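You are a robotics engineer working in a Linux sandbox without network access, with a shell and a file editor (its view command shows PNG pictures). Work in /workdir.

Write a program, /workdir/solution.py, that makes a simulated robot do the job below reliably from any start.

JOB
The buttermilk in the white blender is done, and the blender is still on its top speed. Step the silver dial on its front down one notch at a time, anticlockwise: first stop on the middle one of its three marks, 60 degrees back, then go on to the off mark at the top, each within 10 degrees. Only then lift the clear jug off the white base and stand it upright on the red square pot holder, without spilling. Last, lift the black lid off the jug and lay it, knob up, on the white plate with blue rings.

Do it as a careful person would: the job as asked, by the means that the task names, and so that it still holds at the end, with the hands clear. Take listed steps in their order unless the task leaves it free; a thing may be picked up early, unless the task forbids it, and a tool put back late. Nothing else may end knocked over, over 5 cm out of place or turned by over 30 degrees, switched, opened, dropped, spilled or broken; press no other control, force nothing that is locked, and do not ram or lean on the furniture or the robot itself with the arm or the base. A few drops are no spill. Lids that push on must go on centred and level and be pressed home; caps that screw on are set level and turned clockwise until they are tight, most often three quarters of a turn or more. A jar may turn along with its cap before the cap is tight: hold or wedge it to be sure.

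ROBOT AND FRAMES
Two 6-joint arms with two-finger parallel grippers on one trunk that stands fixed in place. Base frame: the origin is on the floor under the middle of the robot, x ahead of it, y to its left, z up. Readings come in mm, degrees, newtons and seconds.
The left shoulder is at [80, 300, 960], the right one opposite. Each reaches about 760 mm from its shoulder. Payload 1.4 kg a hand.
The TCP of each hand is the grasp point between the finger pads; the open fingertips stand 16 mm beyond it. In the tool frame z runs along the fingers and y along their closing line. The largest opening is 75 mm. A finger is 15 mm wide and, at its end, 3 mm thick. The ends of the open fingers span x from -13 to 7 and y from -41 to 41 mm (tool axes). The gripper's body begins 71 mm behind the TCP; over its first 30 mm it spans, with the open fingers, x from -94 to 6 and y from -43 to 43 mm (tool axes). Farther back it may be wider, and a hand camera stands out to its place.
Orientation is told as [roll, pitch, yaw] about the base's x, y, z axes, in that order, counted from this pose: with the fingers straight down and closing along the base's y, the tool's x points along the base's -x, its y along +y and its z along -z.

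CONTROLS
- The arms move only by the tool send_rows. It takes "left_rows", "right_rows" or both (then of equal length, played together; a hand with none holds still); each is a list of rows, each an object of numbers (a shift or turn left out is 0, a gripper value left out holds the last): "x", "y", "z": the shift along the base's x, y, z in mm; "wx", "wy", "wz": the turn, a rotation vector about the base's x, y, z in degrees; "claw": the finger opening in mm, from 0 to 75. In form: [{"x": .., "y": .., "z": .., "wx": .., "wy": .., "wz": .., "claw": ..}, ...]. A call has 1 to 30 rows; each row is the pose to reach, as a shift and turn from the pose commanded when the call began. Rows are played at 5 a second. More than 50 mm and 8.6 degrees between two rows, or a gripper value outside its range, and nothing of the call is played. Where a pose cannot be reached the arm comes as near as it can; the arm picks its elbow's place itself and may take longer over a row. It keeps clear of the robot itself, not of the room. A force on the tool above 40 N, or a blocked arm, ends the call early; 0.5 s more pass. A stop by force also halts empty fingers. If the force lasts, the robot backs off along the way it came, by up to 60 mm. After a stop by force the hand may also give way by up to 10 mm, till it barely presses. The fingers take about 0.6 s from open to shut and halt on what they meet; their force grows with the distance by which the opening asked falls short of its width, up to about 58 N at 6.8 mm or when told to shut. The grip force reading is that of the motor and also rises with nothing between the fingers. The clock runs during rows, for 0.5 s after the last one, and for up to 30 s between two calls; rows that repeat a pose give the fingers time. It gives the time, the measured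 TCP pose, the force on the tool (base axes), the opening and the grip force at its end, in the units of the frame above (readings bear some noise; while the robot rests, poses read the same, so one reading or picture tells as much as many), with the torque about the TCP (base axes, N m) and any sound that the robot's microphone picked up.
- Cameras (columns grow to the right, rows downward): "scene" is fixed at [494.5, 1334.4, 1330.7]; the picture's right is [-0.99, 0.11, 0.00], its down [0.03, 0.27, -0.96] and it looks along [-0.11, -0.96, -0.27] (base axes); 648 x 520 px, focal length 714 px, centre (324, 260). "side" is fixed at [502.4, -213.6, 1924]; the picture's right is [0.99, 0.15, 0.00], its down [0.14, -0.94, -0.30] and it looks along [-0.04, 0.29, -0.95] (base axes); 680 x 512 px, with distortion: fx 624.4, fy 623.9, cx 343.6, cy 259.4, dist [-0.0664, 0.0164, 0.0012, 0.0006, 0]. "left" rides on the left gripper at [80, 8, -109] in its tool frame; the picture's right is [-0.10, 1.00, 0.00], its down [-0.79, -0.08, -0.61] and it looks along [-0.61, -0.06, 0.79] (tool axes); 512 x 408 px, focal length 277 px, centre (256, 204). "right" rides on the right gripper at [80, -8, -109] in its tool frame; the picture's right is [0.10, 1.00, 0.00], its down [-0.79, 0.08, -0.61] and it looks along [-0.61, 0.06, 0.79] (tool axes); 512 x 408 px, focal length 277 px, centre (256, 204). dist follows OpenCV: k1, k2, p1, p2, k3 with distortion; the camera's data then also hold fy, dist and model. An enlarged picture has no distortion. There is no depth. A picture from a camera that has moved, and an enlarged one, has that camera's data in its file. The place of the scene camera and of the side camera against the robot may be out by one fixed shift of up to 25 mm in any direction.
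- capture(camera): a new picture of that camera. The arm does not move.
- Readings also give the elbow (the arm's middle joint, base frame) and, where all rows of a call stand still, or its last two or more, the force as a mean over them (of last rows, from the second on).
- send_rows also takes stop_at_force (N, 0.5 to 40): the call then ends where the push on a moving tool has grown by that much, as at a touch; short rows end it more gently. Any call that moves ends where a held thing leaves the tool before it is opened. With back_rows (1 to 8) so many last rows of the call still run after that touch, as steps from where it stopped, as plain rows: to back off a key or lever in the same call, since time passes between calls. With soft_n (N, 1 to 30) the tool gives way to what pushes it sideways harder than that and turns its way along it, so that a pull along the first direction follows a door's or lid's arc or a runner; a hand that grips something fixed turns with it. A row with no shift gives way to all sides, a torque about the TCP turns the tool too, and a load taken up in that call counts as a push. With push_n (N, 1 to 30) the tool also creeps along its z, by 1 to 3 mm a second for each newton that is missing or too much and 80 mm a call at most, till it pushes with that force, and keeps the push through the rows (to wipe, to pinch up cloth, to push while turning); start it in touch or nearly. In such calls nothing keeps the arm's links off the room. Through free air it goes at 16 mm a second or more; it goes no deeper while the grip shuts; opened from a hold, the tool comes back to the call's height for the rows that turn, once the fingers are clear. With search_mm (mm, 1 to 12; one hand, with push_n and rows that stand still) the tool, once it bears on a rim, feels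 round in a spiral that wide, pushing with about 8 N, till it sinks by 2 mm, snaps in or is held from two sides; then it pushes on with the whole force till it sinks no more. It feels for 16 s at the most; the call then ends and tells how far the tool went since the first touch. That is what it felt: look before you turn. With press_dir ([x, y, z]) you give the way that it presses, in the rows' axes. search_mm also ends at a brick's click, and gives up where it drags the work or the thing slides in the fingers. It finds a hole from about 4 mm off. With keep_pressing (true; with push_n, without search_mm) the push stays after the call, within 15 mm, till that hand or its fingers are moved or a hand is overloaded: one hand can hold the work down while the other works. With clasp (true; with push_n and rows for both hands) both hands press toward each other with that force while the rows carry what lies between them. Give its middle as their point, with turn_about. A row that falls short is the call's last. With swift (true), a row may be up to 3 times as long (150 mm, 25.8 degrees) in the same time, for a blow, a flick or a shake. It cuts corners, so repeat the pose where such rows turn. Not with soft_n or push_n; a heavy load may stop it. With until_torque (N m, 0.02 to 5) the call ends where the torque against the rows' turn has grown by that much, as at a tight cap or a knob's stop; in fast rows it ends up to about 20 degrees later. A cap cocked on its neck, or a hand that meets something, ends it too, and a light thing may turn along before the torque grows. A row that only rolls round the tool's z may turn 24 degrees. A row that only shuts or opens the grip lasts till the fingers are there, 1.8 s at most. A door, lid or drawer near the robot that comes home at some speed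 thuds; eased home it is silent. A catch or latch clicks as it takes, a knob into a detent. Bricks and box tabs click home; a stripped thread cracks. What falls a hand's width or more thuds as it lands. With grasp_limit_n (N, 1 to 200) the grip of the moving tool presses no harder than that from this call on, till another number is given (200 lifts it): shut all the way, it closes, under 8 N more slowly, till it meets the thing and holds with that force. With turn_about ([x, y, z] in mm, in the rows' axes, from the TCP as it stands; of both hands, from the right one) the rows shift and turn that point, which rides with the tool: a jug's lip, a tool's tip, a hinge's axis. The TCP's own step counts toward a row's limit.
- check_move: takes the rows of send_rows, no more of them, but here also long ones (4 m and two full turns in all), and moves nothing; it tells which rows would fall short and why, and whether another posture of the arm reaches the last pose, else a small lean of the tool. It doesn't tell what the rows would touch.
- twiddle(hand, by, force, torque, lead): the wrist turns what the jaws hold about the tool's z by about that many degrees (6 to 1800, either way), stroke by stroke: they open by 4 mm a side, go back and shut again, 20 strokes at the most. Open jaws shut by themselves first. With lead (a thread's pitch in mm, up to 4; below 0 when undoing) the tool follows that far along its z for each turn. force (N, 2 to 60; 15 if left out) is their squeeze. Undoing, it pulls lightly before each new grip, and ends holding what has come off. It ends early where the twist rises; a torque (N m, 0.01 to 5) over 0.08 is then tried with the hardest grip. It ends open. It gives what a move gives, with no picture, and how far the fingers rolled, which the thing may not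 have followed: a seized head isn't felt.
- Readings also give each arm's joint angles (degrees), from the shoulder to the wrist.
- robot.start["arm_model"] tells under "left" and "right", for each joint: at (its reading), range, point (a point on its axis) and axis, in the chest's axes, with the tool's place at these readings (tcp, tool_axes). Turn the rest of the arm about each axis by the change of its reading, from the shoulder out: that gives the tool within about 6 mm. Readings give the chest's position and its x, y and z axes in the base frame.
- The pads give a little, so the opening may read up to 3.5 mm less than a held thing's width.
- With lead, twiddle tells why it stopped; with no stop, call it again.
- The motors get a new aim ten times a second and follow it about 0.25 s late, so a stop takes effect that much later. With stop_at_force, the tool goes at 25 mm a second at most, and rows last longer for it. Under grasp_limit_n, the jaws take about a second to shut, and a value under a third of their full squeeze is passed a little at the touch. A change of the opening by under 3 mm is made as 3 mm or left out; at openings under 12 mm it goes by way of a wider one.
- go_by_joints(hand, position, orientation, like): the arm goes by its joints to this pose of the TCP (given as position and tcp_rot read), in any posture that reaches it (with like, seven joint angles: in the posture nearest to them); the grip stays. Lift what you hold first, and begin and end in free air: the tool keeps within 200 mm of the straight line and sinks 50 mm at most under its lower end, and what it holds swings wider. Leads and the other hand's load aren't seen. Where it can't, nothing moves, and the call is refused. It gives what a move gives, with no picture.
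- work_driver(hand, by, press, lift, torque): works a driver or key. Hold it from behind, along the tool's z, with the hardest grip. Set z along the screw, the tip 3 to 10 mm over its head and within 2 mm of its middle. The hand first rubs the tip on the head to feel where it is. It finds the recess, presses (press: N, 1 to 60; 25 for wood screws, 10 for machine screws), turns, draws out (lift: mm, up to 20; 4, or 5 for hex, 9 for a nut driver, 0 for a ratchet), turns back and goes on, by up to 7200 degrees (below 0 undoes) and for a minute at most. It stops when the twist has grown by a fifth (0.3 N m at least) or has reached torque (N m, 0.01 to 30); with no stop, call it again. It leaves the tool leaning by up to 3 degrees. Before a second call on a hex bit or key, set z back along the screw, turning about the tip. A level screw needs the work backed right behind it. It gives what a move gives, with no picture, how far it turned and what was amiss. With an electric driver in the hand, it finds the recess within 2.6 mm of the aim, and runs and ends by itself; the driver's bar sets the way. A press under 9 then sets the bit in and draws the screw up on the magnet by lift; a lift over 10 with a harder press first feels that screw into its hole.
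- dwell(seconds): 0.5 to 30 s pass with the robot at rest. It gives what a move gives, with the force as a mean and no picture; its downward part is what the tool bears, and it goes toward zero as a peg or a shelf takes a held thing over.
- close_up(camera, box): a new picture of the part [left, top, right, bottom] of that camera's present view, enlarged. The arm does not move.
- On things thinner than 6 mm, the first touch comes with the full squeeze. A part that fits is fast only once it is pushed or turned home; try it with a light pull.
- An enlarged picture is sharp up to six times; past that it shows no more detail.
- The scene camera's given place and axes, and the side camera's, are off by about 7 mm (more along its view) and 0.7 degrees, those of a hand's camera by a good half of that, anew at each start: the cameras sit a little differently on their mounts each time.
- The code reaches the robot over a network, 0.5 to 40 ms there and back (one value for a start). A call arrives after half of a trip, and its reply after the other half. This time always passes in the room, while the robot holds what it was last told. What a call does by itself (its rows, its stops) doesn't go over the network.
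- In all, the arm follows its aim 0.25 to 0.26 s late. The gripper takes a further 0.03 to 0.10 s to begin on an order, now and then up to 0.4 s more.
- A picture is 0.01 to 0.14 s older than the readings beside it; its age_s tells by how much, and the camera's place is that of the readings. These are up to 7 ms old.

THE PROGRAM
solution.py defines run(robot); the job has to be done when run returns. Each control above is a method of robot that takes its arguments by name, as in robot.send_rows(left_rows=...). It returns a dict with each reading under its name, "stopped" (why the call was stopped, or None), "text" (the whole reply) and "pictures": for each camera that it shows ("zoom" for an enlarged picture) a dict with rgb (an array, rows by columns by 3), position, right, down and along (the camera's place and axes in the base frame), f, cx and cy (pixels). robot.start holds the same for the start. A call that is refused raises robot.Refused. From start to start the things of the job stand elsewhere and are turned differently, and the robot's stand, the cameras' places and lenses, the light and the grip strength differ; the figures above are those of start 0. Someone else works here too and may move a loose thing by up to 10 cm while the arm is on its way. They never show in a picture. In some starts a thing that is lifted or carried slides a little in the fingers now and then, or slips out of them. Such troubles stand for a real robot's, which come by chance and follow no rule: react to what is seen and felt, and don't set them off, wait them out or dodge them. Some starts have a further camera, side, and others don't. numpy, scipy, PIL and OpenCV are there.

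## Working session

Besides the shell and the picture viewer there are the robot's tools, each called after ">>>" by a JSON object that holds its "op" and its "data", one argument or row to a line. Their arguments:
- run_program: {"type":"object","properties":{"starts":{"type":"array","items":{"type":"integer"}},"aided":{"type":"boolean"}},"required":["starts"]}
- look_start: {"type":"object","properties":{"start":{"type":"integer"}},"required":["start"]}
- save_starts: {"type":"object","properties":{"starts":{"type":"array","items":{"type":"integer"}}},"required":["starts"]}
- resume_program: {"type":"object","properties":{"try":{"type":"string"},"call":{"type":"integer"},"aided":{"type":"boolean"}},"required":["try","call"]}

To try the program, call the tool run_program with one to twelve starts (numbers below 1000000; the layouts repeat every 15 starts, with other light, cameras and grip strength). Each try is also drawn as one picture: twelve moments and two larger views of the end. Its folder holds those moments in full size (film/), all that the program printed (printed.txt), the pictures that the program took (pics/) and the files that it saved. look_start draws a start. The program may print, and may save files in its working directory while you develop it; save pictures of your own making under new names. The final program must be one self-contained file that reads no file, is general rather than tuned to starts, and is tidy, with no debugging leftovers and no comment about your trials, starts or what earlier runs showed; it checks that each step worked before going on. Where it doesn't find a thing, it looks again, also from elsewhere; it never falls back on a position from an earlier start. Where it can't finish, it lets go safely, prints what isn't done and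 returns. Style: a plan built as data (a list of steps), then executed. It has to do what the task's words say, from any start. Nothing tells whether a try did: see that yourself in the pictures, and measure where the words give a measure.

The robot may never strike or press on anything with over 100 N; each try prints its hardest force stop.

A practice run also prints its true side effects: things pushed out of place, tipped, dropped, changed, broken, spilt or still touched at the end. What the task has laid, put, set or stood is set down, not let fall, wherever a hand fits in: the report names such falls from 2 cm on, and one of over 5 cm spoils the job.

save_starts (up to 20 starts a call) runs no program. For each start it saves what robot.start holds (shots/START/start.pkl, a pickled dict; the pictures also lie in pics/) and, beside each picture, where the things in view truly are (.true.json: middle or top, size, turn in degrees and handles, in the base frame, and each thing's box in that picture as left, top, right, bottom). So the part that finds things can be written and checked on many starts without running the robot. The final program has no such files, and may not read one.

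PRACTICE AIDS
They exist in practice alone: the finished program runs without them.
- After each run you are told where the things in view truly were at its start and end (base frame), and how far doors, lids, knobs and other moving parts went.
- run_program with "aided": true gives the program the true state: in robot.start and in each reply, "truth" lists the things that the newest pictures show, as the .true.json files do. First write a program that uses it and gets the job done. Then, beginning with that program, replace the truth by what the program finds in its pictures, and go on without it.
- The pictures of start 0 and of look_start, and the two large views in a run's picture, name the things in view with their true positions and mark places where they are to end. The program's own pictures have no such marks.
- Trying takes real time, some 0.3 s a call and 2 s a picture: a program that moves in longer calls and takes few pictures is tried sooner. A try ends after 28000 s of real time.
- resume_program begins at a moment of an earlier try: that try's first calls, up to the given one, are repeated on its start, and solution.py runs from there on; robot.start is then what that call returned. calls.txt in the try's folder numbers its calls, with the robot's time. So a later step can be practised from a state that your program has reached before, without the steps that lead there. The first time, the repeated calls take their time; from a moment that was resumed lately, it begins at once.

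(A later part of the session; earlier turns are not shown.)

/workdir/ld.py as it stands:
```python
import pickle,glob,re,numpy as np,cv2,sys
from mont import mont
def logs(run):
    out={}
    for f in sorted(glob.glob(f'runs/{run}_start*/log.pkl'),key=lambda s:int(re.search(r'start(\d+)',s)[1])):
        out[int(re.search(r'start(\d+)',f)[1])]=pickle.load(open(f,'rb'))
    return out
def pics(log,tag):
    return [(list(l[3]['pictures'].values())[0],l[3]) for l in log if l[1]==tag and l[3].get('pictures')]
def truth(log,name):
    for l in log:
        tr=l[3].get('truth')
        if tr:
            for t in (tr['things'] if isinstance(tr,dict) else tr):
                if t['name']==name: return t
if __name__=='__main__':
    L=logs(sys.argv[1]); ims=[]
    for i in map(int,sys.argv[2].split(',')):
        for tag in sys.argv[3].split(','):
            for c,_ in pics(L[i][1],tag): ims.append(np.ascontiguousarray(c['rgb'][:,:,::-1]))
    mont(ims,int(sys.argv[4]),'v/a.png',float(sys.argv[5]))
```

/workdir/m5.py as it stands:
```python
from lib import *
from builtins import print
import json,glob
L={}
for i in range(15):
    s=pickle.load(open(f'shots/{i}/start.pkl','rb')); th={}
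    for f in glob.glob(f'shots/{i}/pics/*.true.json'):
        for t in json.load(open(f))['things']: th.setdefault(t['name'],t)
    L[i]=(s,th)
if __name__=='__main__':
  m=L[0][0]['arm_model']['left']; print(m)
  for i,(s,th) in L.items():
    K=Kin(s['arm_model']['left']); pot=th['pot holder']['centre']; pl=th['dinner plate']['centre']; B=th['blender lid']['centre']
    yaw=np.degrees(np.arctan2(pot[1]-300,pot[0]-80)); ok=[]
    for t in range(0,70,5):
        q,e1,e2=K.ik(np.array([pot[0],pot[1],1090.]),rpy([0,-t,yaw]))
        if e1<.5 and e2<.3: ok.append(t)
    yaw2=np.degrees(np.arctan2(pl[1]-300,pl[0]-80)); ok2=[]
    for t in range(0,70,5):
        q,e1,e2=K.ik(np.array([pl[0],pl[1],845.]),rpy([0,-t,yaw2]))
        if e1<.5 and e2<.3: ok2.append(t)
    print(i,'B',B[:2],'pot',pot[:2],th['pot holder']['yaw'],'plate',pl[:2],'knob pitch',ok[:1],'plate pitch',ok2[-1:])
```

```bash
cd /workdir; cat src/d_arm.py
```

```text
# ---------------------------------------------------------------- arms

JOINT_STIFFNESS = np.array([80, 80, 80, 10, 10, 10.0])  # N m per radian
USEFUL_ELBOW = (20, 162)
WIDE_OPEN = 75


class Chain:
    """An arm's six joints."""

    def __init__(self, model, chest):
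        moving = np.linalg.norm(model["axis"], axis=1) > 0.5
        self.rest, self.limits, points, axes = (np.array(model[key], float)[moving]
                                                for key in ("at", "range", "point", "axis"))
        self.points, self.axes = chest.at(points), axes @ chest.turn.T
        turn = Rotation.from_matrix(chest.turn @ np.transpose(model["tool_axes"])).as_matrix()
        self.tool = Pose(chest.at(model["tcp"]), turn)

    def forward(self, angles):
        """The tool's pose, with a point and the direction of each joint's axis."""
        link, points, axes = upright((0, 0, 0)), [], []
        for point, axis, change in zip(self.points, self.axes, angles - self.rest):
            points.append(link.at(point))
            axes.append(link.turn @ unit(axis))
            link = link.swung(points[-1], axes[-1] * change)
        return Pose(link.at(self.tool.place), link.turn @ self.tool.turn), np.array(points), np.array(axes)

    def solve(self, goal):
        """The angles that come nearest to the goal, and by how much they miss it."""
        angles = self.rest
        for _ in range(40):
            tool, points, axes = self.forward(angles)
            miss = np.r_[tool.gap_to(goal)] * [1, 1, 1, 3, 3, 3]
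            if np.abs(miss).max() < 0.05:
                break
            slopes = np.c_[np.radians(np.cross(axes, tool.place - points)), 3 * axes]
            change = np.linalg.solve(slopes @ slopes.T + 0.05 * np.eye(6), slopes @ miss)
            angles = np.clip(angles + change * min(1, 20 / np.abs(change).max()), *self.limits.T)
        return angles, np.linalg.norm(miss)

    def margin(self, *goals):
        """The least room that any joint has left at these goals; below zero if out of reach."""
        def room(angles, miss):
            return min(*(angles - self.limits[:, 0]), *(self.limits[:, 1] - angles),
                       angles[2] - USEFUL_ELBOW[0], USEFUL_ELBOW[1] - angles[2]) - miss
        return min(room(*self.solve(goal)) for goal in goals)

    def braced(self, goal, mass_centre, weight):
        """The pose to command so that the soft joints, under this load, sag to the goal."""
        angles, _ = self.solve(goal)
        tool, points, axes = self.forward(angles)
        torques = np.cross(axes, tool.at(mass_centre) - points) @ UP * weight / 1000
        return self.forward(angles + np.degrees(torques / JOINT_STIFFNESS))[0]


class Arm:
    """One arm with its gripper and camera. aim is the pose last commanded."""

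    def __init__(self, robot, readings, side):
        self.robot, self.readings, self.side = robot, readings, side
        chest = Pose(np.array(readings["chest position"]), np.transpose(readings["chest axes"]))
        self.chain = Chain(readings["arm_model"][side], chest)
        self.shoulder = self.chain.points[1]
        self.aim = self.pose
        self.lens = Lens(readings["pictures"][side], self.pose)
        self.finger_pictures = [readings["pictures"][side]["rgb"]]

    @property
    def pose(self):
        return Pose(np.array(self.readings[self.side + "_position"], float),
                    tool_turn(*self.readings[self.side + "_tcp_rot"]))

    @property
    def opening(self):
        return self.readings[self.side + "_grip_width"]

    def order(self, control, aim, **arguments):
        try:
            reply = control(**arguments)
        except self.robot.Refused as refusal:
            raise Trouble(f"the {self.side} arm refused: {refusal}") from refusal
        self.readings.update(reply)
        self.aim = self.pose if reply["stopped"] else aim
        if reply["stopped"]:
            raise Trouble(f"the {self.side} arm stopped: {reply['stopped']}")

    def play(self, aims, claw=None, **options):
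        grip = {} if claw is None else {"claw": float(claw)}
        for first in range(0, len(aims), 30):
            part = aims[first:first + 30]
            rows = [dict(zip(("x", "y", "z", "wx", "wy", "wz"), np.r_[self.aim.gap_to(aim)].tolist()), **grip)
                    for aim in part]
            self.order(self.robot.send_rows, part[-1], **{self.side + "_rows": rows}, **options)

    def move(self, goal, claw=None, pace=35):
        self.play(self.aim.path_to(goal, pace, 7), claw)

    def reach(self, goal, claw=None, pace=15):
        """Move to the goal, and make up for what the soft joints fall short by."""
        for _ in range(4):
            shift, spin = self.pose.gap_to(goal)
            if claw is None and np.linalg.norm(shift) < 1.5 and np.linalg.norm(spin) < 0.8:
                break
            self.move(self.aim.moved(shift, spin), claw, pace)
            claw = None

    def leap(self, aim):
        """Go by the joints, which unlike rows bears any lag behind the aim."""
        self.order(self.robot.go_by_joints, aim, hand=self.side, position=aim.place.tolist(),
                   orientation=tool_angles(aim.turn).tolist(), like=self.readings[self.side + "_joint angles"])

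    def wait(self, seconds):
        self.order(self.robot.dwell, self.aim, seconds=seconds)

    def grip(self, force, width, name):
        self.play([self.aim] * 2, 0, grasp_limit_n=force)
        require(abs(self.opening - width) < 5, f"the fingers missed the {name}")

    def release(self, claw):
        self.play([self.aim] * 3, claw)

    def back_off(self):
        self.move(self.aim.moved(-65 * self.aim.turn[:, 2]), pace=15)

    def facing(self, eye, point):
        """The tool's pose that puts its camera at eye, with the point in the part clear of the fingers."""
        sight = np.subtract(point, eye)
        pitch = np.degrees(np.arcsin(unit(sight)[2])) + 75
        turn = tool_turn(0, -pitch, heading(sight))
        return Pose(np.array(eye) - turn @ self.lens.place, turn)

    def look(self):
        picture = self.robot.capture(camera=self.side)["pictures"][self.side]
        if self.opening > WIDE_OPEN - 0.5 and len(self.finger_pictures) < 4:
            self.calibrate(picture)
        return View(picture, self.pose, self.lens, self.opening)

    def calibrate(self, picture):
        """Find the camera's true place from the fingertips, the one thing dark in all pictures."""
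        self.finger_pictures.append(picture["rgb"])
        self.lens.error = np.zeros(3)
        view = View({**picture, "rgb": np.max(self.finger_pictures, 0)}, self.pose, self.lens, None)
        fit = locate(view, fingertips(WIDE_OPEN), [self.pose], (10, 10, 10), (0, 0, 0), 2)
        if fit.support > 0.5:
            self.lens.error = -self.pose.own(fit.pose.place)

    def zoom(self, points, margin):
        """An enlarged view of these points and so many mm round them."""
        local = self.pose.own(np.vstack(points))
        pixels = self.lens.project(local)
        border = margin * self.lens.focal / np.linalg.norm(local - self.lens.place, axis=1, keepdims=True)
        low, high = (pixels - border).min(0), (pixels + border).max(0)
        half = self.lens.size / 2 * np.clip(((high - low) / self.lens.size).max(), 1 / 6, 0.99)
        middle = np.clip((low + high) / 2, half, self.lens.size - half)
        reply = self.robot.close_up(camera=self.side, box=np.r_[middle - half, middle + half].astype(int).tolist())
        return View(reply["pictures"]["zoom"], self.pose, self.lens, self.opening)
```

```bash
cd /workdir; cat src/e_job.py
```

```text
# ---------------------------------------------------------------- finding and watching

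COUNTER = 800
SURE = 0.7

# A thing on the counter, the hand that looks for it, and its lookouts as (eye, point looked at).
Landmark = namedtuple("Landmark", "name shape yaws sway side lookouts")
THE_BLENDER = Landmark("blender", BLENDER, (0,), (5, 5, 10), "right", [
    ((270, -100, 1020), (620, -60, 900)), ((280, -250, 1060), (660, -120, 900)), ((280, -10, 1060), (660, 0, 900))])
THE_POT_HOLDER = Landmark("pot holder", POT_HOLDER, (0, 30, 60), (6, 6, 20), "left", [
    ((230, 370, 1070), (510, 110, 810)), ((240, 340, 1130), (520, -30, 810)), ((240, 380, 1130), (540, 260, 810))])
THE_PLATE = Landmark("plate", PLATE, (0,), (6, 6, 0), "right", [
    ((300, -160, 1100), (340, 350, 810)), ((280, -130, 1160), (440, 400, 810)), ((300, -130, 1160), (270, 400, 810))])


def scan(view, landmark):
    """The best fit of the landmark on all the counter that this view shows."""
    cells = np.array(list(product(range(250, 850, 100), range(-400, 601, 100), [COUNTER])), float)
    guesses = [upright(cell, yaw) for cell in cells[view.shows(cells + 30 * UP)] for yaw in landmark.yaws]
    return locate(view, landmark.shape, guesses, (56, 56, 56), landmark.sway, 8)


def sight(view, name, shape, guess, spread, sway, step=4):
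    sighting = locate(view, shape, [guess], spread, sway, step)
    require(sighting.support > 0.5, f"the {name} is not where it was expected")
    return sighting.pose


def search_for(arm, landmark):
    """Look from one lookout after another. Gives the landmark's pose and where it was seen from."""
    for eye, point in landmark.lookouts:
        arm.leap(arm.facing(eye, point))
        arm.wait(0.5)
        pose, support = scan(arm.look(), landmark)
        if support > SURE:
            return pose, eye
    raise Trouble(f"the {landmark.name} is nowhere to be seen")


class Watch:
    """A hand that keeps its camera on the landmark on which the other hand sets something down."""

    def __init__(self, arm, landmark):
        self.arm, self.landmark = arm, landmark
        self.find()

    def find(self):
        arm, landmark = self.arm, self.landmark
        self.pose, eye = search_for(arm, landmark)
        arm.leap(arm.facing(eye, self.pose.place + 25 * UP))
        arm.wait(0.5)
        self.pose = sight(arm.zoom(self.rim, 30), landmark.name, landmark.shape, self.pose, (24, 24, 24), landmark.sway)

    @property
    def rim(self):
        return self.pose.at(self.landmark.shape[0].points)

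    @property
    def frame(self):
        """The landmark's place, with axes that are level as the landmark shows the counter to be."""
        return Pose(self.pose.place, rotation(np.degrees(np.cross(UP, self.pose.turn[:, 2]))))

    def still_sees(self, view):
        pose, support = locate(view, self.landmark.shape, [self.pose], (12, 12, 0), (0, 0, self.landmark.sway[2]), 4)
        if support > SURE:
            self.pose = pose
        return support > SURE

    def spot(self, cargo, offset, spread):
        """The cargo's offset from the landmark, expected about here. None if the landmark has moved."""
        frame = self.frame
        guess = Pose(frame.at(offset), frame.turn)
        view = self.arm.zoom([*self.rim, *guess.at(lathe((cargo.radius, 0), (cargo.radius, 35)))], 30)
        pose = sight(view, cargo.name, cargo.shape, guess, spread, (4, 4, 0))
        view.cover(pose.at(lathe((cargo.radius, -5), (cargo.radius + 15, 200))))
        return self.frame.own(pose.place) if self.still_sees(view) else None


# ---------------------------------------------------------------- carrying

# weight, force: N. width: of the part gripped. droop: how far the load rolls the hand beyond its
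# readings. pace: the longest step of a carry. lift: its height. seat: the foot's height over the
# counter at the end. heights: where the way down pauses for a look. touch: the lag at a landing.
Cargo = namedtuple("Cargo", "name shape radius weight mass_centre force width claw droop pace lift seat heights touch")
THE_JUG = Cargo("jug", COLLAR, 56, 9.6, JUG_MASS_CENTRE, 200, 17, 38, 2, 25, 70, POT_HOLDER_TOP, (110, 45), 26)
THE_LID = Cargo("lid", BARE_LID, 76, 1.0, 20 * UP, 200, 50, WIDE_OPEN, 0, 200, 45, PLATE_WELL, (25,), 9)

HEAVY = 4


class Carry:
    """A thing in a hand. Places are those of its foot; swing is its yaw since it was gripped."""

    def __init__(self, arm, cargo, pose):
        arm.grip(cargo.force, cargo.width, cargo.name)
        self.arm, self.cargo, self.pose = arm, cargo, pose
        self.grasp = arm.pose
        self.foot = self.grasp.own(pose.place)
        self.mass_centre = self.grasp.own(pose.at(cargo.mass_centre))
        self.aim = upright(pose.place)
        self.lags = []

    @property
    def place(self):
        return self.arm.pose.at(self.foot)

    @property
    def held(self):
        return self.arm.opening > self.cargo.width / 2

    def tool_for(self, aim, droop=0.0):
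        turn = aim.turn @ rotation(self.pose.turn[:, 0] * droop) @ self.grasp.turn
        return Pose(aim.place - turn @ self.foot, turn)

    def bear(self, aim, share=1.0, droop=None):
        tool = self.tool_for(aim, self.cargo.droop if droop is None else droop)
        move = self.arm.leap if self.cargo.weight > HEAVY else self.arm.move
        move(self.arm.chain.braced(tool, self.mass_centre, share * self.cargo.weight))
        self.aim = aim
        if abs(self.arm.opening - self.cargo.width) > 4:
            self.arm.wait(1)
        require(self.held, f"the {self.cargo.name} slipped out of the fingers")

    def go(self, place, swing=None):
        """Carry it in short steps. The arm's friction leaves it within a band about each aim."""
        lag = np.mean(self.lags) if self.lags else 0.0
        goal = Pose(place - UP * lag, self.aim.turn if swing is None else yawed(swing))
        for aim in self.aim.path_to(goal, self.cargo.pace, 8):
            self.bear(aim)
            if self.place[2] > self.pose.place[2] + 15:
                self.lags.append(self.place[2] - aim.place[2])

    def take_weight(self):
        for share in (0.45, 0.9):
            self.bear(self.aim, share, share * self.cargo.droop)

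    def rise(self):
        """Go up till the foot is well clear of where the thing stood."""
        top = self.pose.place[2] + self.cargo.lift
        self.go(level(self.aim.place) + UP * top)
        for _ in range(5):
            if self.place[2] > top - self.cargo.touch:
                return
            self.bear(self.aim.moved(20 * UP))
        raise Trouble(f"the {self.cargo.name} does not come up")

    def land(self):
        """Lower it till the hand no longer follows its aim."""
        for _ in range(24):
            self.bear(self.aim.moved(-UP * self.cargo.touch / 3))
            if self.place[2] - self.aim.place[2] > np.mean(self.lags) + self.cargo.touch:
                return
        raise Trouble(f"the {self.cargo.name} meets nothing to stand on")

    def let_go(self):
        """Hand over the weight, open and draw back. Gives the thing's pose."""
        for share in (0.5, 0.0):
            self.bear(Pose(self.place, self.aim.turn), share, share * self.cargo.droop)
        rest = Pose(self.place, self.aim.turn @ self.pose.turn)
        self.arm.release(self.cargo.claw)
        self.arm.back_off()
        return rest


# ---------------------------------------------------------------- the job

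DIAL_TOLERANCE = 5
ON_TARGET = 18


class Job:
    """The steps. What a hand has found is kept in terms of that hand's own readings."""

    def __init__(self, robot):
        readings = dict(robot.start)
        self.arms = {side: Arm(robot, readings, side) for side in ("left", "right")}
        self.left, self.right = self.arms.values()
        self.blender = self.jug = self.lid = self.watch = self.carry = None
        self.target = None  # the watched landmark's place, for the hand that carries

    def rest(self, *sides):
        for side in sides:
            arm = self.arms[side]
            arm.move(Pose(np.array([340, np.sign(arm.shoulder[1]) * 320, 1110]), tool_turn(0, -30, 0)), WIDE_OPEN)

    def find_blender(self):
        if self.blender is None:
            self.blender, _ = search_for(self.right, THE_BLENDER)

    def watch_over(self, landmark):
        self.watch = Watch(self.arms[landmark.side], landmark)

    def read_dial(self):
        view = self.right.zoom([self.blender.at(DIAL.place)], 62)
        self.blender = sight(view, "dial", DISC, self.blender, (24, 24, 24), (0, 0, 0))
        angle, clarity = dial_angle(view, self.blender)
        require(clarity > 2, "the dial cannot be read")
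        return angle

    def dial_grasp(self, roll, distance=0):
        tool = Pose(self.blender.at(DIAL.at((4, 0, 21 + distance))), self.blender.turn @ tool_turn(0, -57, 0))
        return tool.swung(self.blender.at(DIAL.place), self.blender.turn @ DIAL_AXIS * roll)

    def turn_dial(self, mark):
        arm = self.right
        arm.move(self.dial_grasp(0, 75), 55)
        excess = np.clip(self.read_dial() - mark, -65, 65)
        if abs(excess) <= DIAL_TOLERANCE:
            return
        arm.reach(self.dial_grasp(excess / 2, 45))
        self.read_dial()
        arm.reach(self.dial_grasp(excess / 2), pace=10)
        arm.grip(25, 33, "dial")
        centre, axis = self.blender.at(DIAL.place), self.blender.turn @ DIAL_AXIS
        arm.play([arm.aim.swung(centre, -axis * angle) for angle in np.linspace(0, excess, 14)[1:]])
        arm.release(55)
        arm.move(arm.aim.moved(-55 * axis), pace=15)

    def check_dial(self, mark):
        self.right.wait(2)
        require(abs(self.read_dial() - mark) <= DIAL_TOLERANCE, "the dial is off its mark")

    def handle_grasp(self, pitch, distance=0):
        turn = self.jug.turn @ tool_turn(0, -pitch, 5)
        return Pose(self.jug.at(HANDLE_GRIP + (4 - distance, 0, 0)), turn)

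    def take_jug(self):
        arm = self.right
        if self.jug is None:
            self.jug = Pose(self.blender.at(BASE_HEIGHT * UP), self.blender.turn)
        self.target = self.watch.pose.place
        seen, support = scan(self.left.look(), THE_BLENDER)
        if support > SURE:
            self.target = self.blender.at(seen.own(self.target) * [1, 1, 0])
        arm.move(Pose(self.jug.at((-150, -120, 120)), self.jug.turn @ tool_turn(0, -70, 0)), THE_JUG.claw)
        self.jug = sight(arm.look(), "jug", HANDLED_JUG, self.jug, (28, 28, 28), (2, 2, 10))
        pitch = max((85, 90), key=lambda pitch: min(5, arm.chain.margin(self.handle_grasp(pitch).moved(70 * UP))))
        arm.reach(self.handle_grasp(pitch, 70))
        self.jug = sight(arm.look(), "jug", HANDLED_JUG, self.jug, (3, 14, 14), (1, 0.5, 1), 3)
        arm.reach(self.handle_grasp(pitch, 35))
        self.jug = sight(arm.look(), "jug", HANDLED_JUG, self.jug, (1, 6, 6), (0, 0, 0), 2)
        arm.reach(self.handle_grasp(pitch))
        self.carry = Carry(arm, THE_JUG, self.jug)

    def knob_grasp(self, pitch, back=0, up=0):
        yaw = heading(self.lid.place - self.left.shoulder)
        turn = self.lid.turn @ tool_turn(0, -pitch, yaw)
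        corner = self.lid.at(yawed(yaw) @ (-back, 0, KNOB_FOOT + 1.5 + up))
        return Pose(corner - turn @ FINGER_CORNER, turn)

    def take_lid(self):
        arm = self.left
        pitch = max((35, 40, 45, 50, 55), key=lambda pitch: min(8, arm.chain.margin(self.knob_grasp(pitch, up=55))))
        arm.move(self.knob_grasp(pitch, 90, 75), WIDE_OPEN)
        self.lid = sight(arm.look(), "lid", LID, self.lid, (32, 32, 32), (3, 3, 0))
        arm.reach(self.knob_grasp(pitch, 30, 22))
        self.lid = sight(arm.look(), "lid", LID, self.lid, (12, 12, 12), (2, 2, 0), 3)
        arm.reach(self.knob_grasp(pitch, 0, 8))
        self.lid = sight(arm.look(), "lid", LID, self.lid, (6, 6, 6), (1, 1, 0), 2)
        arm.reach(self.knob_grasp(pitch), pace=5)
        self.carry = Carry(arm, THE_LID, self.lid)
        self.target = level(self.watch.pose.place) + UP * (self.lid.place[2] - LID_SEAT - POT_HOLDER_TOP)

    def best_swing(self):
        """The swing that leaves most room to the joints, and between the hand and the blender."""
        carry, arm = self.carry, self.carry.arm
        natural = heading(self.target - arm.shoulder) - heading(carry.pose.place - arm.shoulder)

        def merit(swing):
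            tool = carry.tool_for(upright(self.target + carry.cargo.seat * UP, swing))
            joints = arm.chain.margin(tool, tool.moved(-60 * tool.turn[:, 2]), tool.moved(UP * (carry.place - self.target)))
            gaps = np.linalg.norm((tool.at(HAND_CORNERS) - self.blender.place)[:, :2], axis=1) - BASE_RADIUS
            return min(joints, (gaps.min() - 10) / 3 if arm is self.right else 12, 12) - abs(swing - natural) / 15
        return max(range(-60, 81, 10), key=merit)

    def carry_over(self):
        self.carry.rise()
        self.carry.go(level(self.target) + UP * (self.carry.pose.place[2] + self.carry.cargo.lift), self.best_swing())

    def lift(self):
        self.carry.take_weight()
        self.carry_over()

    def measure(self, landed=False):
        """The cargo's offset from its seat, as the watching hand sees it."""
        carry = self.carry
        carry.arm.wait(0.5)
        offset = carry.place - self.target
        if landed:
            offset = self.watch.spot(carry.cargo, level(offset) + carry.cargo.seat * UP, (24, 24, 2))
        else:
            offset = self.watch.spot(carry.cargo, offset, (40, 40, 40))
        if offset is None:
            return None
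        self.target = carry.place - offset
        return offset - carry.cargo.seat * UP

    def lower(self):
        """Bring the cargo down on the landmark. Gives up at once if the landmark has been moved."""
        carry, cargo = self.carry, self.carry.cargo
        if not self.watch.still_sees(self.watch.arm.zoom(self.watch.rim, 30)):
            return False
        for height in cargo.heights + cargo.heights[-1:] * 3:
            carry.go(self.target + UP * (cargo.seat + height))
            miss = self.measure()
            if miss is None:
                return False
            if height == cargo.heights[-1] and np.hypot(*miss[:2]) < 8:
                break
        carry.bear(carry.aim.moved(-level(miss)))
        carry.land()
        miss = self.measure(landed=True)
        return miss is not None and np.linalg.norm(miss) < ON_TARGET

    def set_down(self):
        for _ in range(3):
            if self.lower():
                return
            self.carry.rise()
            before = self.watch.pose.place
            self.watch.find()
            self.target = self.target + level(self.watch.pose.place - before)
            self.carry_over()
        raise Trouble(f"the {self.carry.cargo.name} does not come to rest on the {self.watch.landmark.name}")

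    def release(self):
        carry, self.carry = self.carry, None
        rest = carry.let_go()
        if carry.cargo is THE_JUG:
            self.jug = rest
        else:
            self.lid = rest

    def check_placed(self, cargo):
        offset = self.watch.spot(cargo, cargo.seat * UP, (24, 24, 1))
        require(offset is not None and np.linalg.norm(offset - cargo.seat * UP) < ON_TARGET,
                f"the {cargo.name} is not squarely on the {self.watch.landmark.name}")
        if cargo is THE_JUG:
            self.lid = upright(self.watch.frame.at(offset + LID_SEAT * UP))

    def recover(self):
        """Set down what is in a hand where it was bound, and draw both hands away."""
        if self.carry is not None and self.carry.held:
            self.carry_over()
            self.carry.go(self.target + UP * self.carry.cargo.heights[0])
            self.carry.land()
            self.release()
        self.carry = None
        for arm in self.arms.values():
            arm.release(min(WIDE_OPEN, arm.opening + 25))
            arm.back_off()
        self.rest(*self.arms)
        self.blender = None


PLAN = [
    ("raise the hands", [(Job.rest, "left", "right")]),
    ("turn the dial to its middle mark", [(Job.find_blender,), (Job.turn_dial, 60), (Job.check_dial, 60)]),
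    ("turn the dial to the off mark", [(Job.find_blender,), (Job.turn_dial, 0), (Job.check_dial, 0)]),
    ("stand the jug on the pot holder", [
        (Job.find_blender,), (Job.watch_over, THE_POT_HOLDER), (Job.take_jug,), (Job.lift,), (Job.set_down,),
        (Job.release,), (Job.check_placed, THE_JUG)]),
    ("lay the lid on the plate", [
        (Job.rest, "right"), (Job.watch_over, THE_PLATE), (Job.take_lid,), (Job.lift,), (Job.set_down,),
        (Job.release,), (Job.check_placed, THE_LID)]),
    ("take the hands clear", [(Job.rest, "left", "right")]),
]
ATTEMPTS = 3


def accomplish(job, steps):
    for _ in range(ATTEMPTS):
        try:
            for step, *arguments in steps:
                step(job, *arguments)
            return True
        except Trouble as trouble:
            print(f"Trouble: {trouble}.")
        try:
            job.recover()
        except Trouble as trouble:
            print(f"Trouble while drawing back: {trouble}.")
    return False


def run(robot):
    job = Job(robot)
    for index, (_, steps) in enumerate(PLAN):
        if not accomplish(job, steps):
            print("Not done: " + "; ".join(goal for goal, _ in PLAN[index:]) + ".")
            return
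    print("Done.")
```

```bash
cd /workdir; cat src/z_dev.py; cat res.py sh.py fv.py ed.py
```

```text
# ---------------------------------------------------------------- dev only
import pickle, traceback, time, builtins, os
np.set_printoptions(suppress=True, precision=1, linewidth=220)
_LOG, _FITS, _STATE = [], [], {}
def dbg(*a): open('dbg.txt', 'a').write(' '.join(map(str, a)) + '\n')
def print(*a): builtins.print(*a); dbg('PRINT', *a)
class _Spy:
    def __init__(s, r): s.r = r; s.start = r.start; s.Refused = r.Refused; s.last = dict(r.start)
    def __getattr__(s, name):
        def call(**kw):
            r = getattr(s.r, name)(**kw); s.last.update(r); _LOG.append((name, _STATE.get('step', ''), kw, dict(r)))
            h = kw.get('hand') or kw.get('camera') or ('left' if 'left_rows' in kw else 'right' if 'right_rows' in kw else None)
            L = s.last; line = f"[{len(_LOG)}] t={L['clock']} {name} {h or ''}"
            if h in ('left', 'right') and 'camera' not in kw:
                line += f" p={L[h+'_position']} r={L[h+'_tcp_rot']} F={L[h+'_wrist_force']} w={L[h+'_grip_width']} g={L[h+'_finger_force']} q={np.array(L[h+'_joint angles'])[[0,1,3,4,5,6]]}"
                c = _STATE['job'].carry if 'job' in _STATE else None
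                if c is not None and c.arm.side == h: line += f" foot={Pose(np.array(L[h+'_position']), tool_turn(*L[h+'_tcp_rot'])).at(c.foot)}"
            line += ' '.join([''] + [l for l in r['text'].split('\n') if 'heard' in l.lower()]) + (f" STOPPED {r['stopped']}" if r['stopped'] else '')
            dbg(line)
            tr = r.get('truth')
            if tr and 'camera' in kw:
                for t in (tr['things'] if isinstance(tr, dict) else tr):
                    if t['name'] in ('blender jug', 'blender lid', 'pot holder', 'dinner plate', 'mixer grinder speed dial'):
                        dbg('      TRUE', t['name'], t['centre'], 'tilt', t.get('tilt'), 'yaw', t.get('yaw'), 'z', t.get('foot_top_z'), t.get('now', ''), t.get('handles', ''))
            return r
        return call
_NAMES = {id(v): k for k, v in list(globals().items()) if isinstance(v, list) and v and isinstance(v[0], Part)}
_locate, _view_init, _dial_angle = locate, View.__init__, dial_angle
def _vi(self, picture, tool, lens, opening):
    _view_init(self, picture, tool, lens, opening); self.rgb = picture['rgb']; self.call = len(_LOG); self.opening = opening
View.__init__ = _vi
def locate(view, shape, guesses, spread, sway, step=5.0):
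    t = time.time(); s = _locate(view, shape, guesses, spread, sway, step); name = _NAMES.get(id(shape), 'TIPS')
    if s.pose is not None:
        d = s.pose.place - guesses[0].place if len(guesses) == 1 else ''
        dbg(f"    fit {name} {s.support:.2f} at {s.pose.place} moved {d} rot {rotation_vector(s.pose.turn) if name != 'TIPS' else -guesses[0].own(s.pose.place)} {time.time()-t:.1f}s")
        _FITS.append(dict(call=view.call, name=name, pose=tuple(s.pose), support=s.support, guesses=[tuple(g) for g in guesses], spread=spread, sway=sway, step=step, error=view.lens.error.copy(), tool=tuple(view.tool), opening=view.opening, stage=_STATE.get('step')))
    return s
def dial_angle(view, blender):
    a = _dial_angle(view, blender); dbg('    dial', np.array(a)); return a
def _traced(f):
    def g(job, *a):
        _STATE.update(step=f.__name__, job=job); dbg('==', f.__name__, *[getattr(x, 'name', x) for x in a]); return f(job, *a)
    return g
PLAN = [(goal, [(_traced(s[0]), *s[1:]) for s in steps]) for goal, steps in PLAN]
Job.recover = _traced(Job.recover)
SNAP = True
_bear = Carry.bear
def _snap(c):
    if SNAP and c.cargo is THE_JUG:
        tool = c.arm.pose; guess = Pose(c.place, tool.turn @ c.grasp.turn.T @ c.pose.turn)
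        s = _locate(c.arm.look(), HANDLED_JUG, [guess], (15, 6, 15), (8, 8, 8), 3)
        dbg(f"    in hand {s.support:.2f} handle at {tool.own(s.pose.at(HANDLE_GRIP))} turned {rotation_vector(guess.turn.T @ s.pose.turn)}")
def bear(c, aim, *a):
    if not hasattr(c, 'n'): c.n = 0; _snap(c)
    _bear(c, aim, *a); c.n += 1; dbg(f"      aim {aim.place} lag {c.place - aim.place}")
    if c.n % 4 == 0: _snap(c)
Carry.bear = bear
_run = run
def run(robot):
    spy = _Spy(robot)
    try: _run(spy)
    except Exception: print(traceback.format_exc())
    pickle.dump((dict(robot.start), _LOG), open('log.pkl', 'wb')); pickle.dump(_FITS, open('fits.pkl', 'wb'))
"""python3 res.py RUN: short digest per start"""
import sys,glob,re,os
for d in sorted(glob.glob(f'runs/{sys.argv[1]}_start*'),key=lambda d:int(d.split('start')[1])):
    L=open(d+'/dbg.txt').read().split('\n'); out=[d.split('start')[1]]; step=''; lifts=0; tilts=[]; first=None; ws=[]
    for l in L:
        if l.startswith('== '): step=l[3:]; lifts+=step.startswith('lift')
        if 'TRUE blender jug' in l:
            m=re.search(r'tilt (\d+) yaw (\S+)',l)
            if step.startswith(('lift','set_down')) and lifts==1:
                tilts.append(int(m[1]))
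                if first is None: first=m[2]
        m=re.search(r'^\[(\d+)\].* w=(\S+) g=(\S+).*foot',l)
        if m and step.startswith(('lift','set_down')):
            w=float(m[2])
            if not(15.5<w<18.5 or 48<w<52.5): ws.append((int(m[1]),w))
    low=[(re.search(r'fit (\w+) (\S+)',l).groups()) for l in L if l.startswith('    fit') and float(l.split()[2])<.72]
    print(*out,'yaw at grip',first,'tilts',''.join(f'{t:x}' if t<16 else '!' for t in tilts),'widths',ws,'low',low,[l[6:] for l in L if l.startswith('PRINT')])
"""python3 sh.py RUN START from to [regex to drop]: compact part of dbg.txt between step names"""
import sys,re
L=open(f'runs/{sys.argv[1]}_start{sys.argv[2]}/dbg.txt').read().split('\n')
def idx(k,start=0):
    n,_,c=k.partition(':'); hits=[i for i,l in enumerate(L) if l.startswith('== '+n) and i>=start]
    return hits[int(c or 0)] if len(hits)>int(c or 0) else len(L)
a=idx(sys.argv[3]); b=idx(sys.argv[4],a+1)
drop=sys.argv[5] if len(sys.argv)>5 else '^$'
for l in L[a:b]:
    if re.search(drop,l): continue
    l=re.sub(r' q=\[.*?\]| F=\[.*?\]|go_by_|send_| \d+\.\ds$|blender |,','',l); l=re.sub(r'(\d)\.0\b',r'\1',l); l=re.sub(r'\s+',' ',l); print(l[:170])
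"""python3 fv.py RUN START calls|names cols scale : overlay of logged fits -> v/a.png"""
from dv import *
def load(run,start):
    d=f'runs/{run}_start{start}/'; st,log=pickle.load(open(d+'log.pkl','rb')); return st,log,pickle.load(open(d+'fits.pkl','rb'))
def view_of(st,log,f):
    name,step,kw,r=log[f['call']-1]; h=kw['camera']; pic=list(r['pictures'].values())[0]
    ln=Lens(st['pictures'][h],toolpose(st,h)); ln.error=f['error']; v=View(pic,Pose(*f['tool']),ln,f['opening']); v.rgb=pic['rgb']; v.reply=r; v.pic=pic; v.hand=h; return v
def true_of(v,name):
    tr=v.reply.get('truth')
    for t in (tr['things'] if isinstance(tr,dict) else tr or []):
        if t['name']==name: return t
def overlay(st,log,fits,call,s=1.25,label=''):
    fs=[f for f in fits if f['call']==call and f['name']!='TIPS']; v=view_of(st,log,fs[0])
    im=draw(v,[(globals()[f['name']],Pose(*f['pose'])) for f in fs],s)
    cv2.putText(im,f"{label} {call} "+' '.join(f"{f['name']} {f['support']:.2f}" for f in fs),(4,16),0,.5,(0,255,0),1); return im
if __name__=='__main__':
    ims=[]
    for start in sys.argv[2].split(','):
        st,log,fits=load(sys.argv[1],start); calls=[]
        for k in sys.argv[3].split(','):
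            if k.isdigit(): calls.append(int(k))
            else:
                n,_,i=k.partition(':'); c=sorted({f['call'] for f in fits if f['name']==n}); calls+=c if not i else ([c[int(i)]] if -len(c)<=int(i)<len(c) else [])
        ims+=[overlay(st,log,fits,c,float(sys.argv[5]),start) for c in calls]
    mont(ims,int(sys.argv[4]),'v/a.png',1)
def sub(f,a,b,n=1):
    f='src/'+f if not f.startswith('src/') else f
    s=open(f).read(); assert s.count(a)>=1,(f,a); open(f,'w').write(s.replace(a,b) if n==0 else s.replace(a,b,n))
```

```bash
cd /workdir; ls runs | tail -30; ls runs/023_start25; python3 sh.py 023 25 take_lid rest 'TRUE (pot|dinner|mixer|blender jug)' | head -70; cat dv.py
```

```text
014_start2
014_start3
014_start4
014_start5
014_start7
014_start8
015_start10
016_start1
016_start10
017_start10
018_start10
019_start20
019_start21
019_start22
019_start23
019_start32
019_start34
020_start22
021_start22
022_start32
023_start22
023_start24
023_start25
023_start26
023_start27
023_start28
023_start29
023_start30
023_start31
023_start33
calls.txt
dbg.txt
film
film.png
fits.pkl
log.pkl
pics
printed.txt
solution.py
== take_lid
[115] t=122 rows left p=[441.4 195.5 1160.2] r=[-0.3 -45.7 -16.2] w=75 g=0
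[116] t=122 capture left
 TRUE lid [543 155 1022] tilt 1 yaw -80 z [1000 1044] [[543 155 1036]]
 fit TIPS 1.00 at [ 446.5 194.8 1163.7] moved [ 5.1 -0.7 3.5] rot [ 6. -0.7 -1.2]
 fit LID 0.61 at [ 526.6 171.8 1046. ] moved [-8.1 4.8 6.9] rot [-0.2 -0.3 -0. ]
[117] t=124.3 rows left p=[489.5 182 1118.1] r=[0.2 -45.1 -16.3] w=75 g=0.1
[118] t=125.1 rows left p=[491.9 181 1111.1] r=[-0.2 -45.1 -15.9] w=75 g=0.1
[119] t=125.8 rows left p=[492.3 182 1109.4] r=[-0.2 -44.9 -15.7] w=75 g=0.1
[120] t=126.5 rows left p=[492.4 182.4 1110.2] r=[-0.2 -45.1 -15.7] w=75 g=0.1
[121] t=126.5 capture left
 TRUE lid [543 155 1022] tilt 1 yaw -80 z [1000 1044] [[543 155 1036]]
 fit LID 0.74 at [ 534.3 166.6 1034.7] moved [ 7.7 -5.2 -11.3] rot [ 1.3 -1.8 0. ]
[122] t=128 rows left p=[520.1 169.4 1090.5] r=[2 -46.2 -17.8] w=75 g=0
[123] t=128.7 rows left p=[526.5 167 1089.4] r=[2.4 -46.5 -18] w=75 g=0
[124] t=129.4 rows left p=[527.7 166.4 1090.4] r=[2.5 -47 -18] w=75 g=0.1
[125] t=130.1 rows left p=[527.6 166.7 1088.6] r=[2.9 -46.7 -18.6] w=75 g=0.1
[126] t=130.1 capture left
 TRUE lid [543 155 1022] tilt 1 yaw -80 z [1000 1044] [[543 155 1036]]
 fit LID 0.66 at [ 532.3 168.1 1028.9] moved [-2. 1.5 -5.7] rot [-0. -2.3 -0. ]
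[127] t=131.8 rows left p=[525.7 168 1066] r=[1.8 -45.8 -18.1] w=75 g=0
[128] t=132.7 rows left p=[524.4 170.9 1072.1] r=[0.9 -46.9 -16.9] w=75 g=0
[129] t=133.4 rows left p=[524.6 170 1074.7] r=[0.5 -47.4 -16.8] w=75 g=0
[130] t=134.8 rows left p=[524.1 168 1079.1] r=[-0.4 -48.2 -16.4] w=0 g=40.5
PRINT Trouble: the fingers missed the lid.
== recover
[131] t=136.1 rows left p=[524.7 167.7 1079.7] r=[-0.4 -48.5 -16.4] w=25 g=0.1
[132] t=137.6 rows left p=[478.7 180.2 1119] r=[-0.3 -47.8 -16.4] w=25 g=0.1
[133] t=138.7 rows right p=[295.1 -25.4 1094.9] r=[0.2 -51.7 88.5] w=75 g=0.2
[134] t=140.2 rows right p=[295 -75.9 1131.2] r=[0.6 -51.8 88.1] w=75 g=0.1
[135] t=141.9 rows left p=[342.7 318.2 1109.6] r=[0.1 -30.3 -0.1] w=75 g=0
[136] t=145.3 rows right p=[340 -318.1 1110.3] r=[0.1 -30.4 0.3] w=75 g=0
import glob
for _f in sorted(glob.glob('src/[a-e]*.py')): exec(open(_f).read())
from ld import *
def toolpose(r,h): return Pose(np.array(r[h+'_position'],float),tool_turn(*r[h+'_tcp_rot']))
def views(st,log,tag,lens=None,mask=True):
    out=[]; last=dict(st)
    for name,t,kw,r in log:
        if 'left_position' in r or 'right_position' in r: last.update(r)
        if t==tag and r.get('pictures'):
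            h=kw['camera']; pic=list(r['pictures'].values())[0]
            ln=lens[h] if lens else Lens(st['pictures'][h],toolpose(st,h))
            v=View(pic,toolpose(last,h),ln,last[h+'_grip_width'] if mask else None); v.rgb=pic['rgb']; v.reply=r; v.hand=h; v.pic=pic; out.append(v)
    return out
def draw(v,items,s=1.5,gamma=.75,mask=False):
    im=cv2.resize((255*(v.rgb[:,:,::-1]/255.)**gamma).astype(np.uint8),None,fx=s,fy=s,interpolation=cv2.INTER_CUBIC)
    for shape,pose in items:
        e=outline(v,shape,pose,4); P=pose.at(e.points); sh=v.shows(P)
        for p,k in zip(v.project(P),sh): cv2.circle(im,tuple(np.int32(np.clip(p,-999,3000)*s*16-8)),16,(0,255,255) if k else (255,0,255),-1,cv2.LINE_AA,4)
    if mask:
        cs,_=cv2.findContours(v.hidden.astype(np.uint8),cv2.RETR_LIST,cv2.CHAIN_APPROX_SIMPLE); cv2.polylines(im,[np.int32(c*s) for c in cs],True,(0,255,0),1)
    return im
def lenses(st,log):
    out={}
    for h in ('left','right'):
        tool=toolpose(st,h); ln=Lens(st['pictures'][h],tool); pic=dict(st['pictures'][h]); ims=[pic['rgb']]; last=dict(st)
        for name,t,kw,r in log:
            if 'left_position' in r: last.update(r)
            if name=='capture' and kw['camera']==h and last[h+'_grip_width']>74.5 and len(ims)<5: ims.append(r['pictures'][h]['rgb'])
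        pic['rgb']=np.max(ims,0); w=View(pic,tool,ln,None); sh=fingertips(75)
        b=locate(w,sh,[tool],(10,10,10),(0,0,0),2); ln.error=-tool.own(b.pose.place); out[h]=ln
    return out
```

View /workdir/start0/pics/000_side.png

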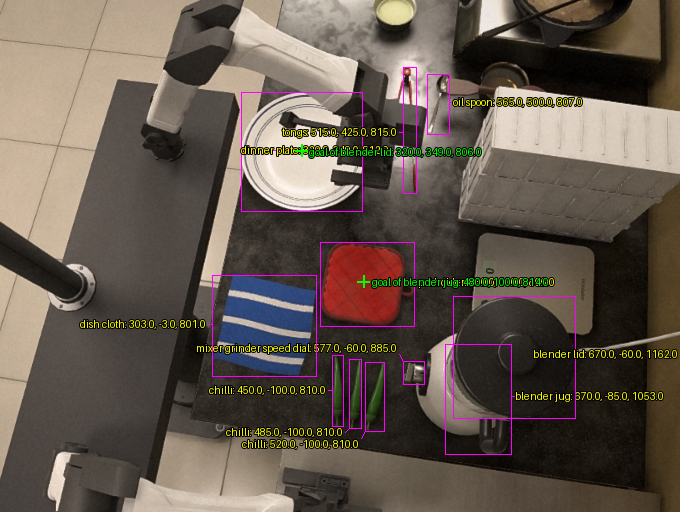

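```bash
cd /workdir; python3 fv.py 023 25 116,121,126 3 1.2; cat tl.py; python3 sh.py 023 31 turn_dial recover 'TRUE (pot|dinner|blender)' | head -60
```

```text
from fv import *
np.set_printoptions(suppress=True,precision=1,linewidth=200)
N={'POT_HOLDER':'pot holder','BLENDER':'mixer grinder','PLATE':'dinner plate','LID':'blender lid','HANDLED_JUG':'blender jug','DISC':'mixer grinder'}
from m5 import L
R={}
for run,ss in (('019','20,21,23,32,34'),('023','22,24,25,26,27,28,29,30,31,33')):
  for s in ss.split(','):
    st,log,fits=load(run,s); out={'left':[],'right':[]}; th=L[int(s)%15][1]
    for name,i in (('POT_HOLDER',1),('LID',-1),('BLENDER',0),('HANDLED_JUG',0),('PLATE',1)):
        f=[f for f in fits if f['name']==name][i]; v=view_of(st,log,f); P=Pose(*f['pose']); T=Pose(*f['tool'])
        tilt=np.degrees(np.cross(UP,P.turn[:,2])); h=heading(T.turn[:,2])
        t=true_of(v,N[name]); B=np.r_[th['blender lid']['centre'][:2],800]
        if name=='BLENDER': tr=B
        elif name=='HANDLED_JUG': tr=B+[0,0,150]
        elif name=='LID': tr=np.array(t['centre'])-[0,0,19.5]
        elif name=='POT_HOLDER': tr=np.r_[t['centre'][:2],800]-yawed(t['yaw'])@[0,9,0]
        else: tr=np.r_[t['centre'][:2],800]
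        W=T.at([0,0,-170]); Q=W+rotation(-tilt)@(P.place-W)
        out[v.hand].append(f"{name[:3]} {(yawed(-h)@tilt)[:2]}"); R.setdefault(name,[]).append(np.r_[P.place-tr,Q-tr])
    print(s,'L',*out['left'],' R',*out['right'])
for k,v in R.items(): print(k,'raw/derotated mean',np.mean(v,0),'sd',np.std(v,0))
== turn_dial 60
[6] t=10 rows right p=[545.4 7.7 926.2] r=[12.3 -58.2 -11.7] w=54.9 g=0
[7] t=10 close_up right
 TRUE mixer grinder speed dial [627 -10 885] tilt None yaw None z None 120 [[628 -10 885]]
 fit DISC 1.00 at [720.6 3.7 823.8] moved [ -9.9 -7.1 -12.4] rot [ 6.3 -1.9 -2.2]
 dial [120. 34.2]
[8] t=12.1 rows right p=[575.7 -1.2 911.8] r=[54.4 -43.7 -47.7] w=54.9 g=0.1
[9] t=12.8 rows right p=[569 -3.9 900.8] r=[53.2 -43 -46.2] w=54.9 g=0.1
[10] t=13.6 rows right p=[569.1 -3.8 902.2] r=[53.3 -43.1 -46.3] w=54.9 g=0
[11] t=14.3 rows right p=[570.3 -3.2 910.8] r=[54.5 -43.2 -47.1] w=54.9 g=0.1
[12] t=14.3 close_up right
 TRUE mixer grinder speed dial [627 -10 885] tilt None yaw None z None 120 [[628 -10 885]]
 fit DISC 1.00 at [719.2 1. 828.7] moved [-1.4 -2.7 4.9] rot [ 6.3 -1.9 -2.2]
 dial [120.5 24.9]
[13] t=16.2 rows right p=[598.3 -1.4 930.7] r=[53.4 -42.7 -45.2] w=54.9 g=0.5
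[14] t=17.4 rows right p=[600.9 -1.9 928] r=[51.5 -42.1 -43.3] w=54.9 g=1.4
[15] t=18.3 rows right p=[597.4 -7.1 907.7] r=[47.8 -41.1 -41.2] w=54.9 g=0 STOPPED stopped in row 2 (right hand): the force on the tool passed its limit at 40 N (the rea
PRINT Trouble: the right arm stopped: stopped in row 2 (right hand): the force on the tool passed its limit at 40 N (the readings are from after the stop); the commanded 
```

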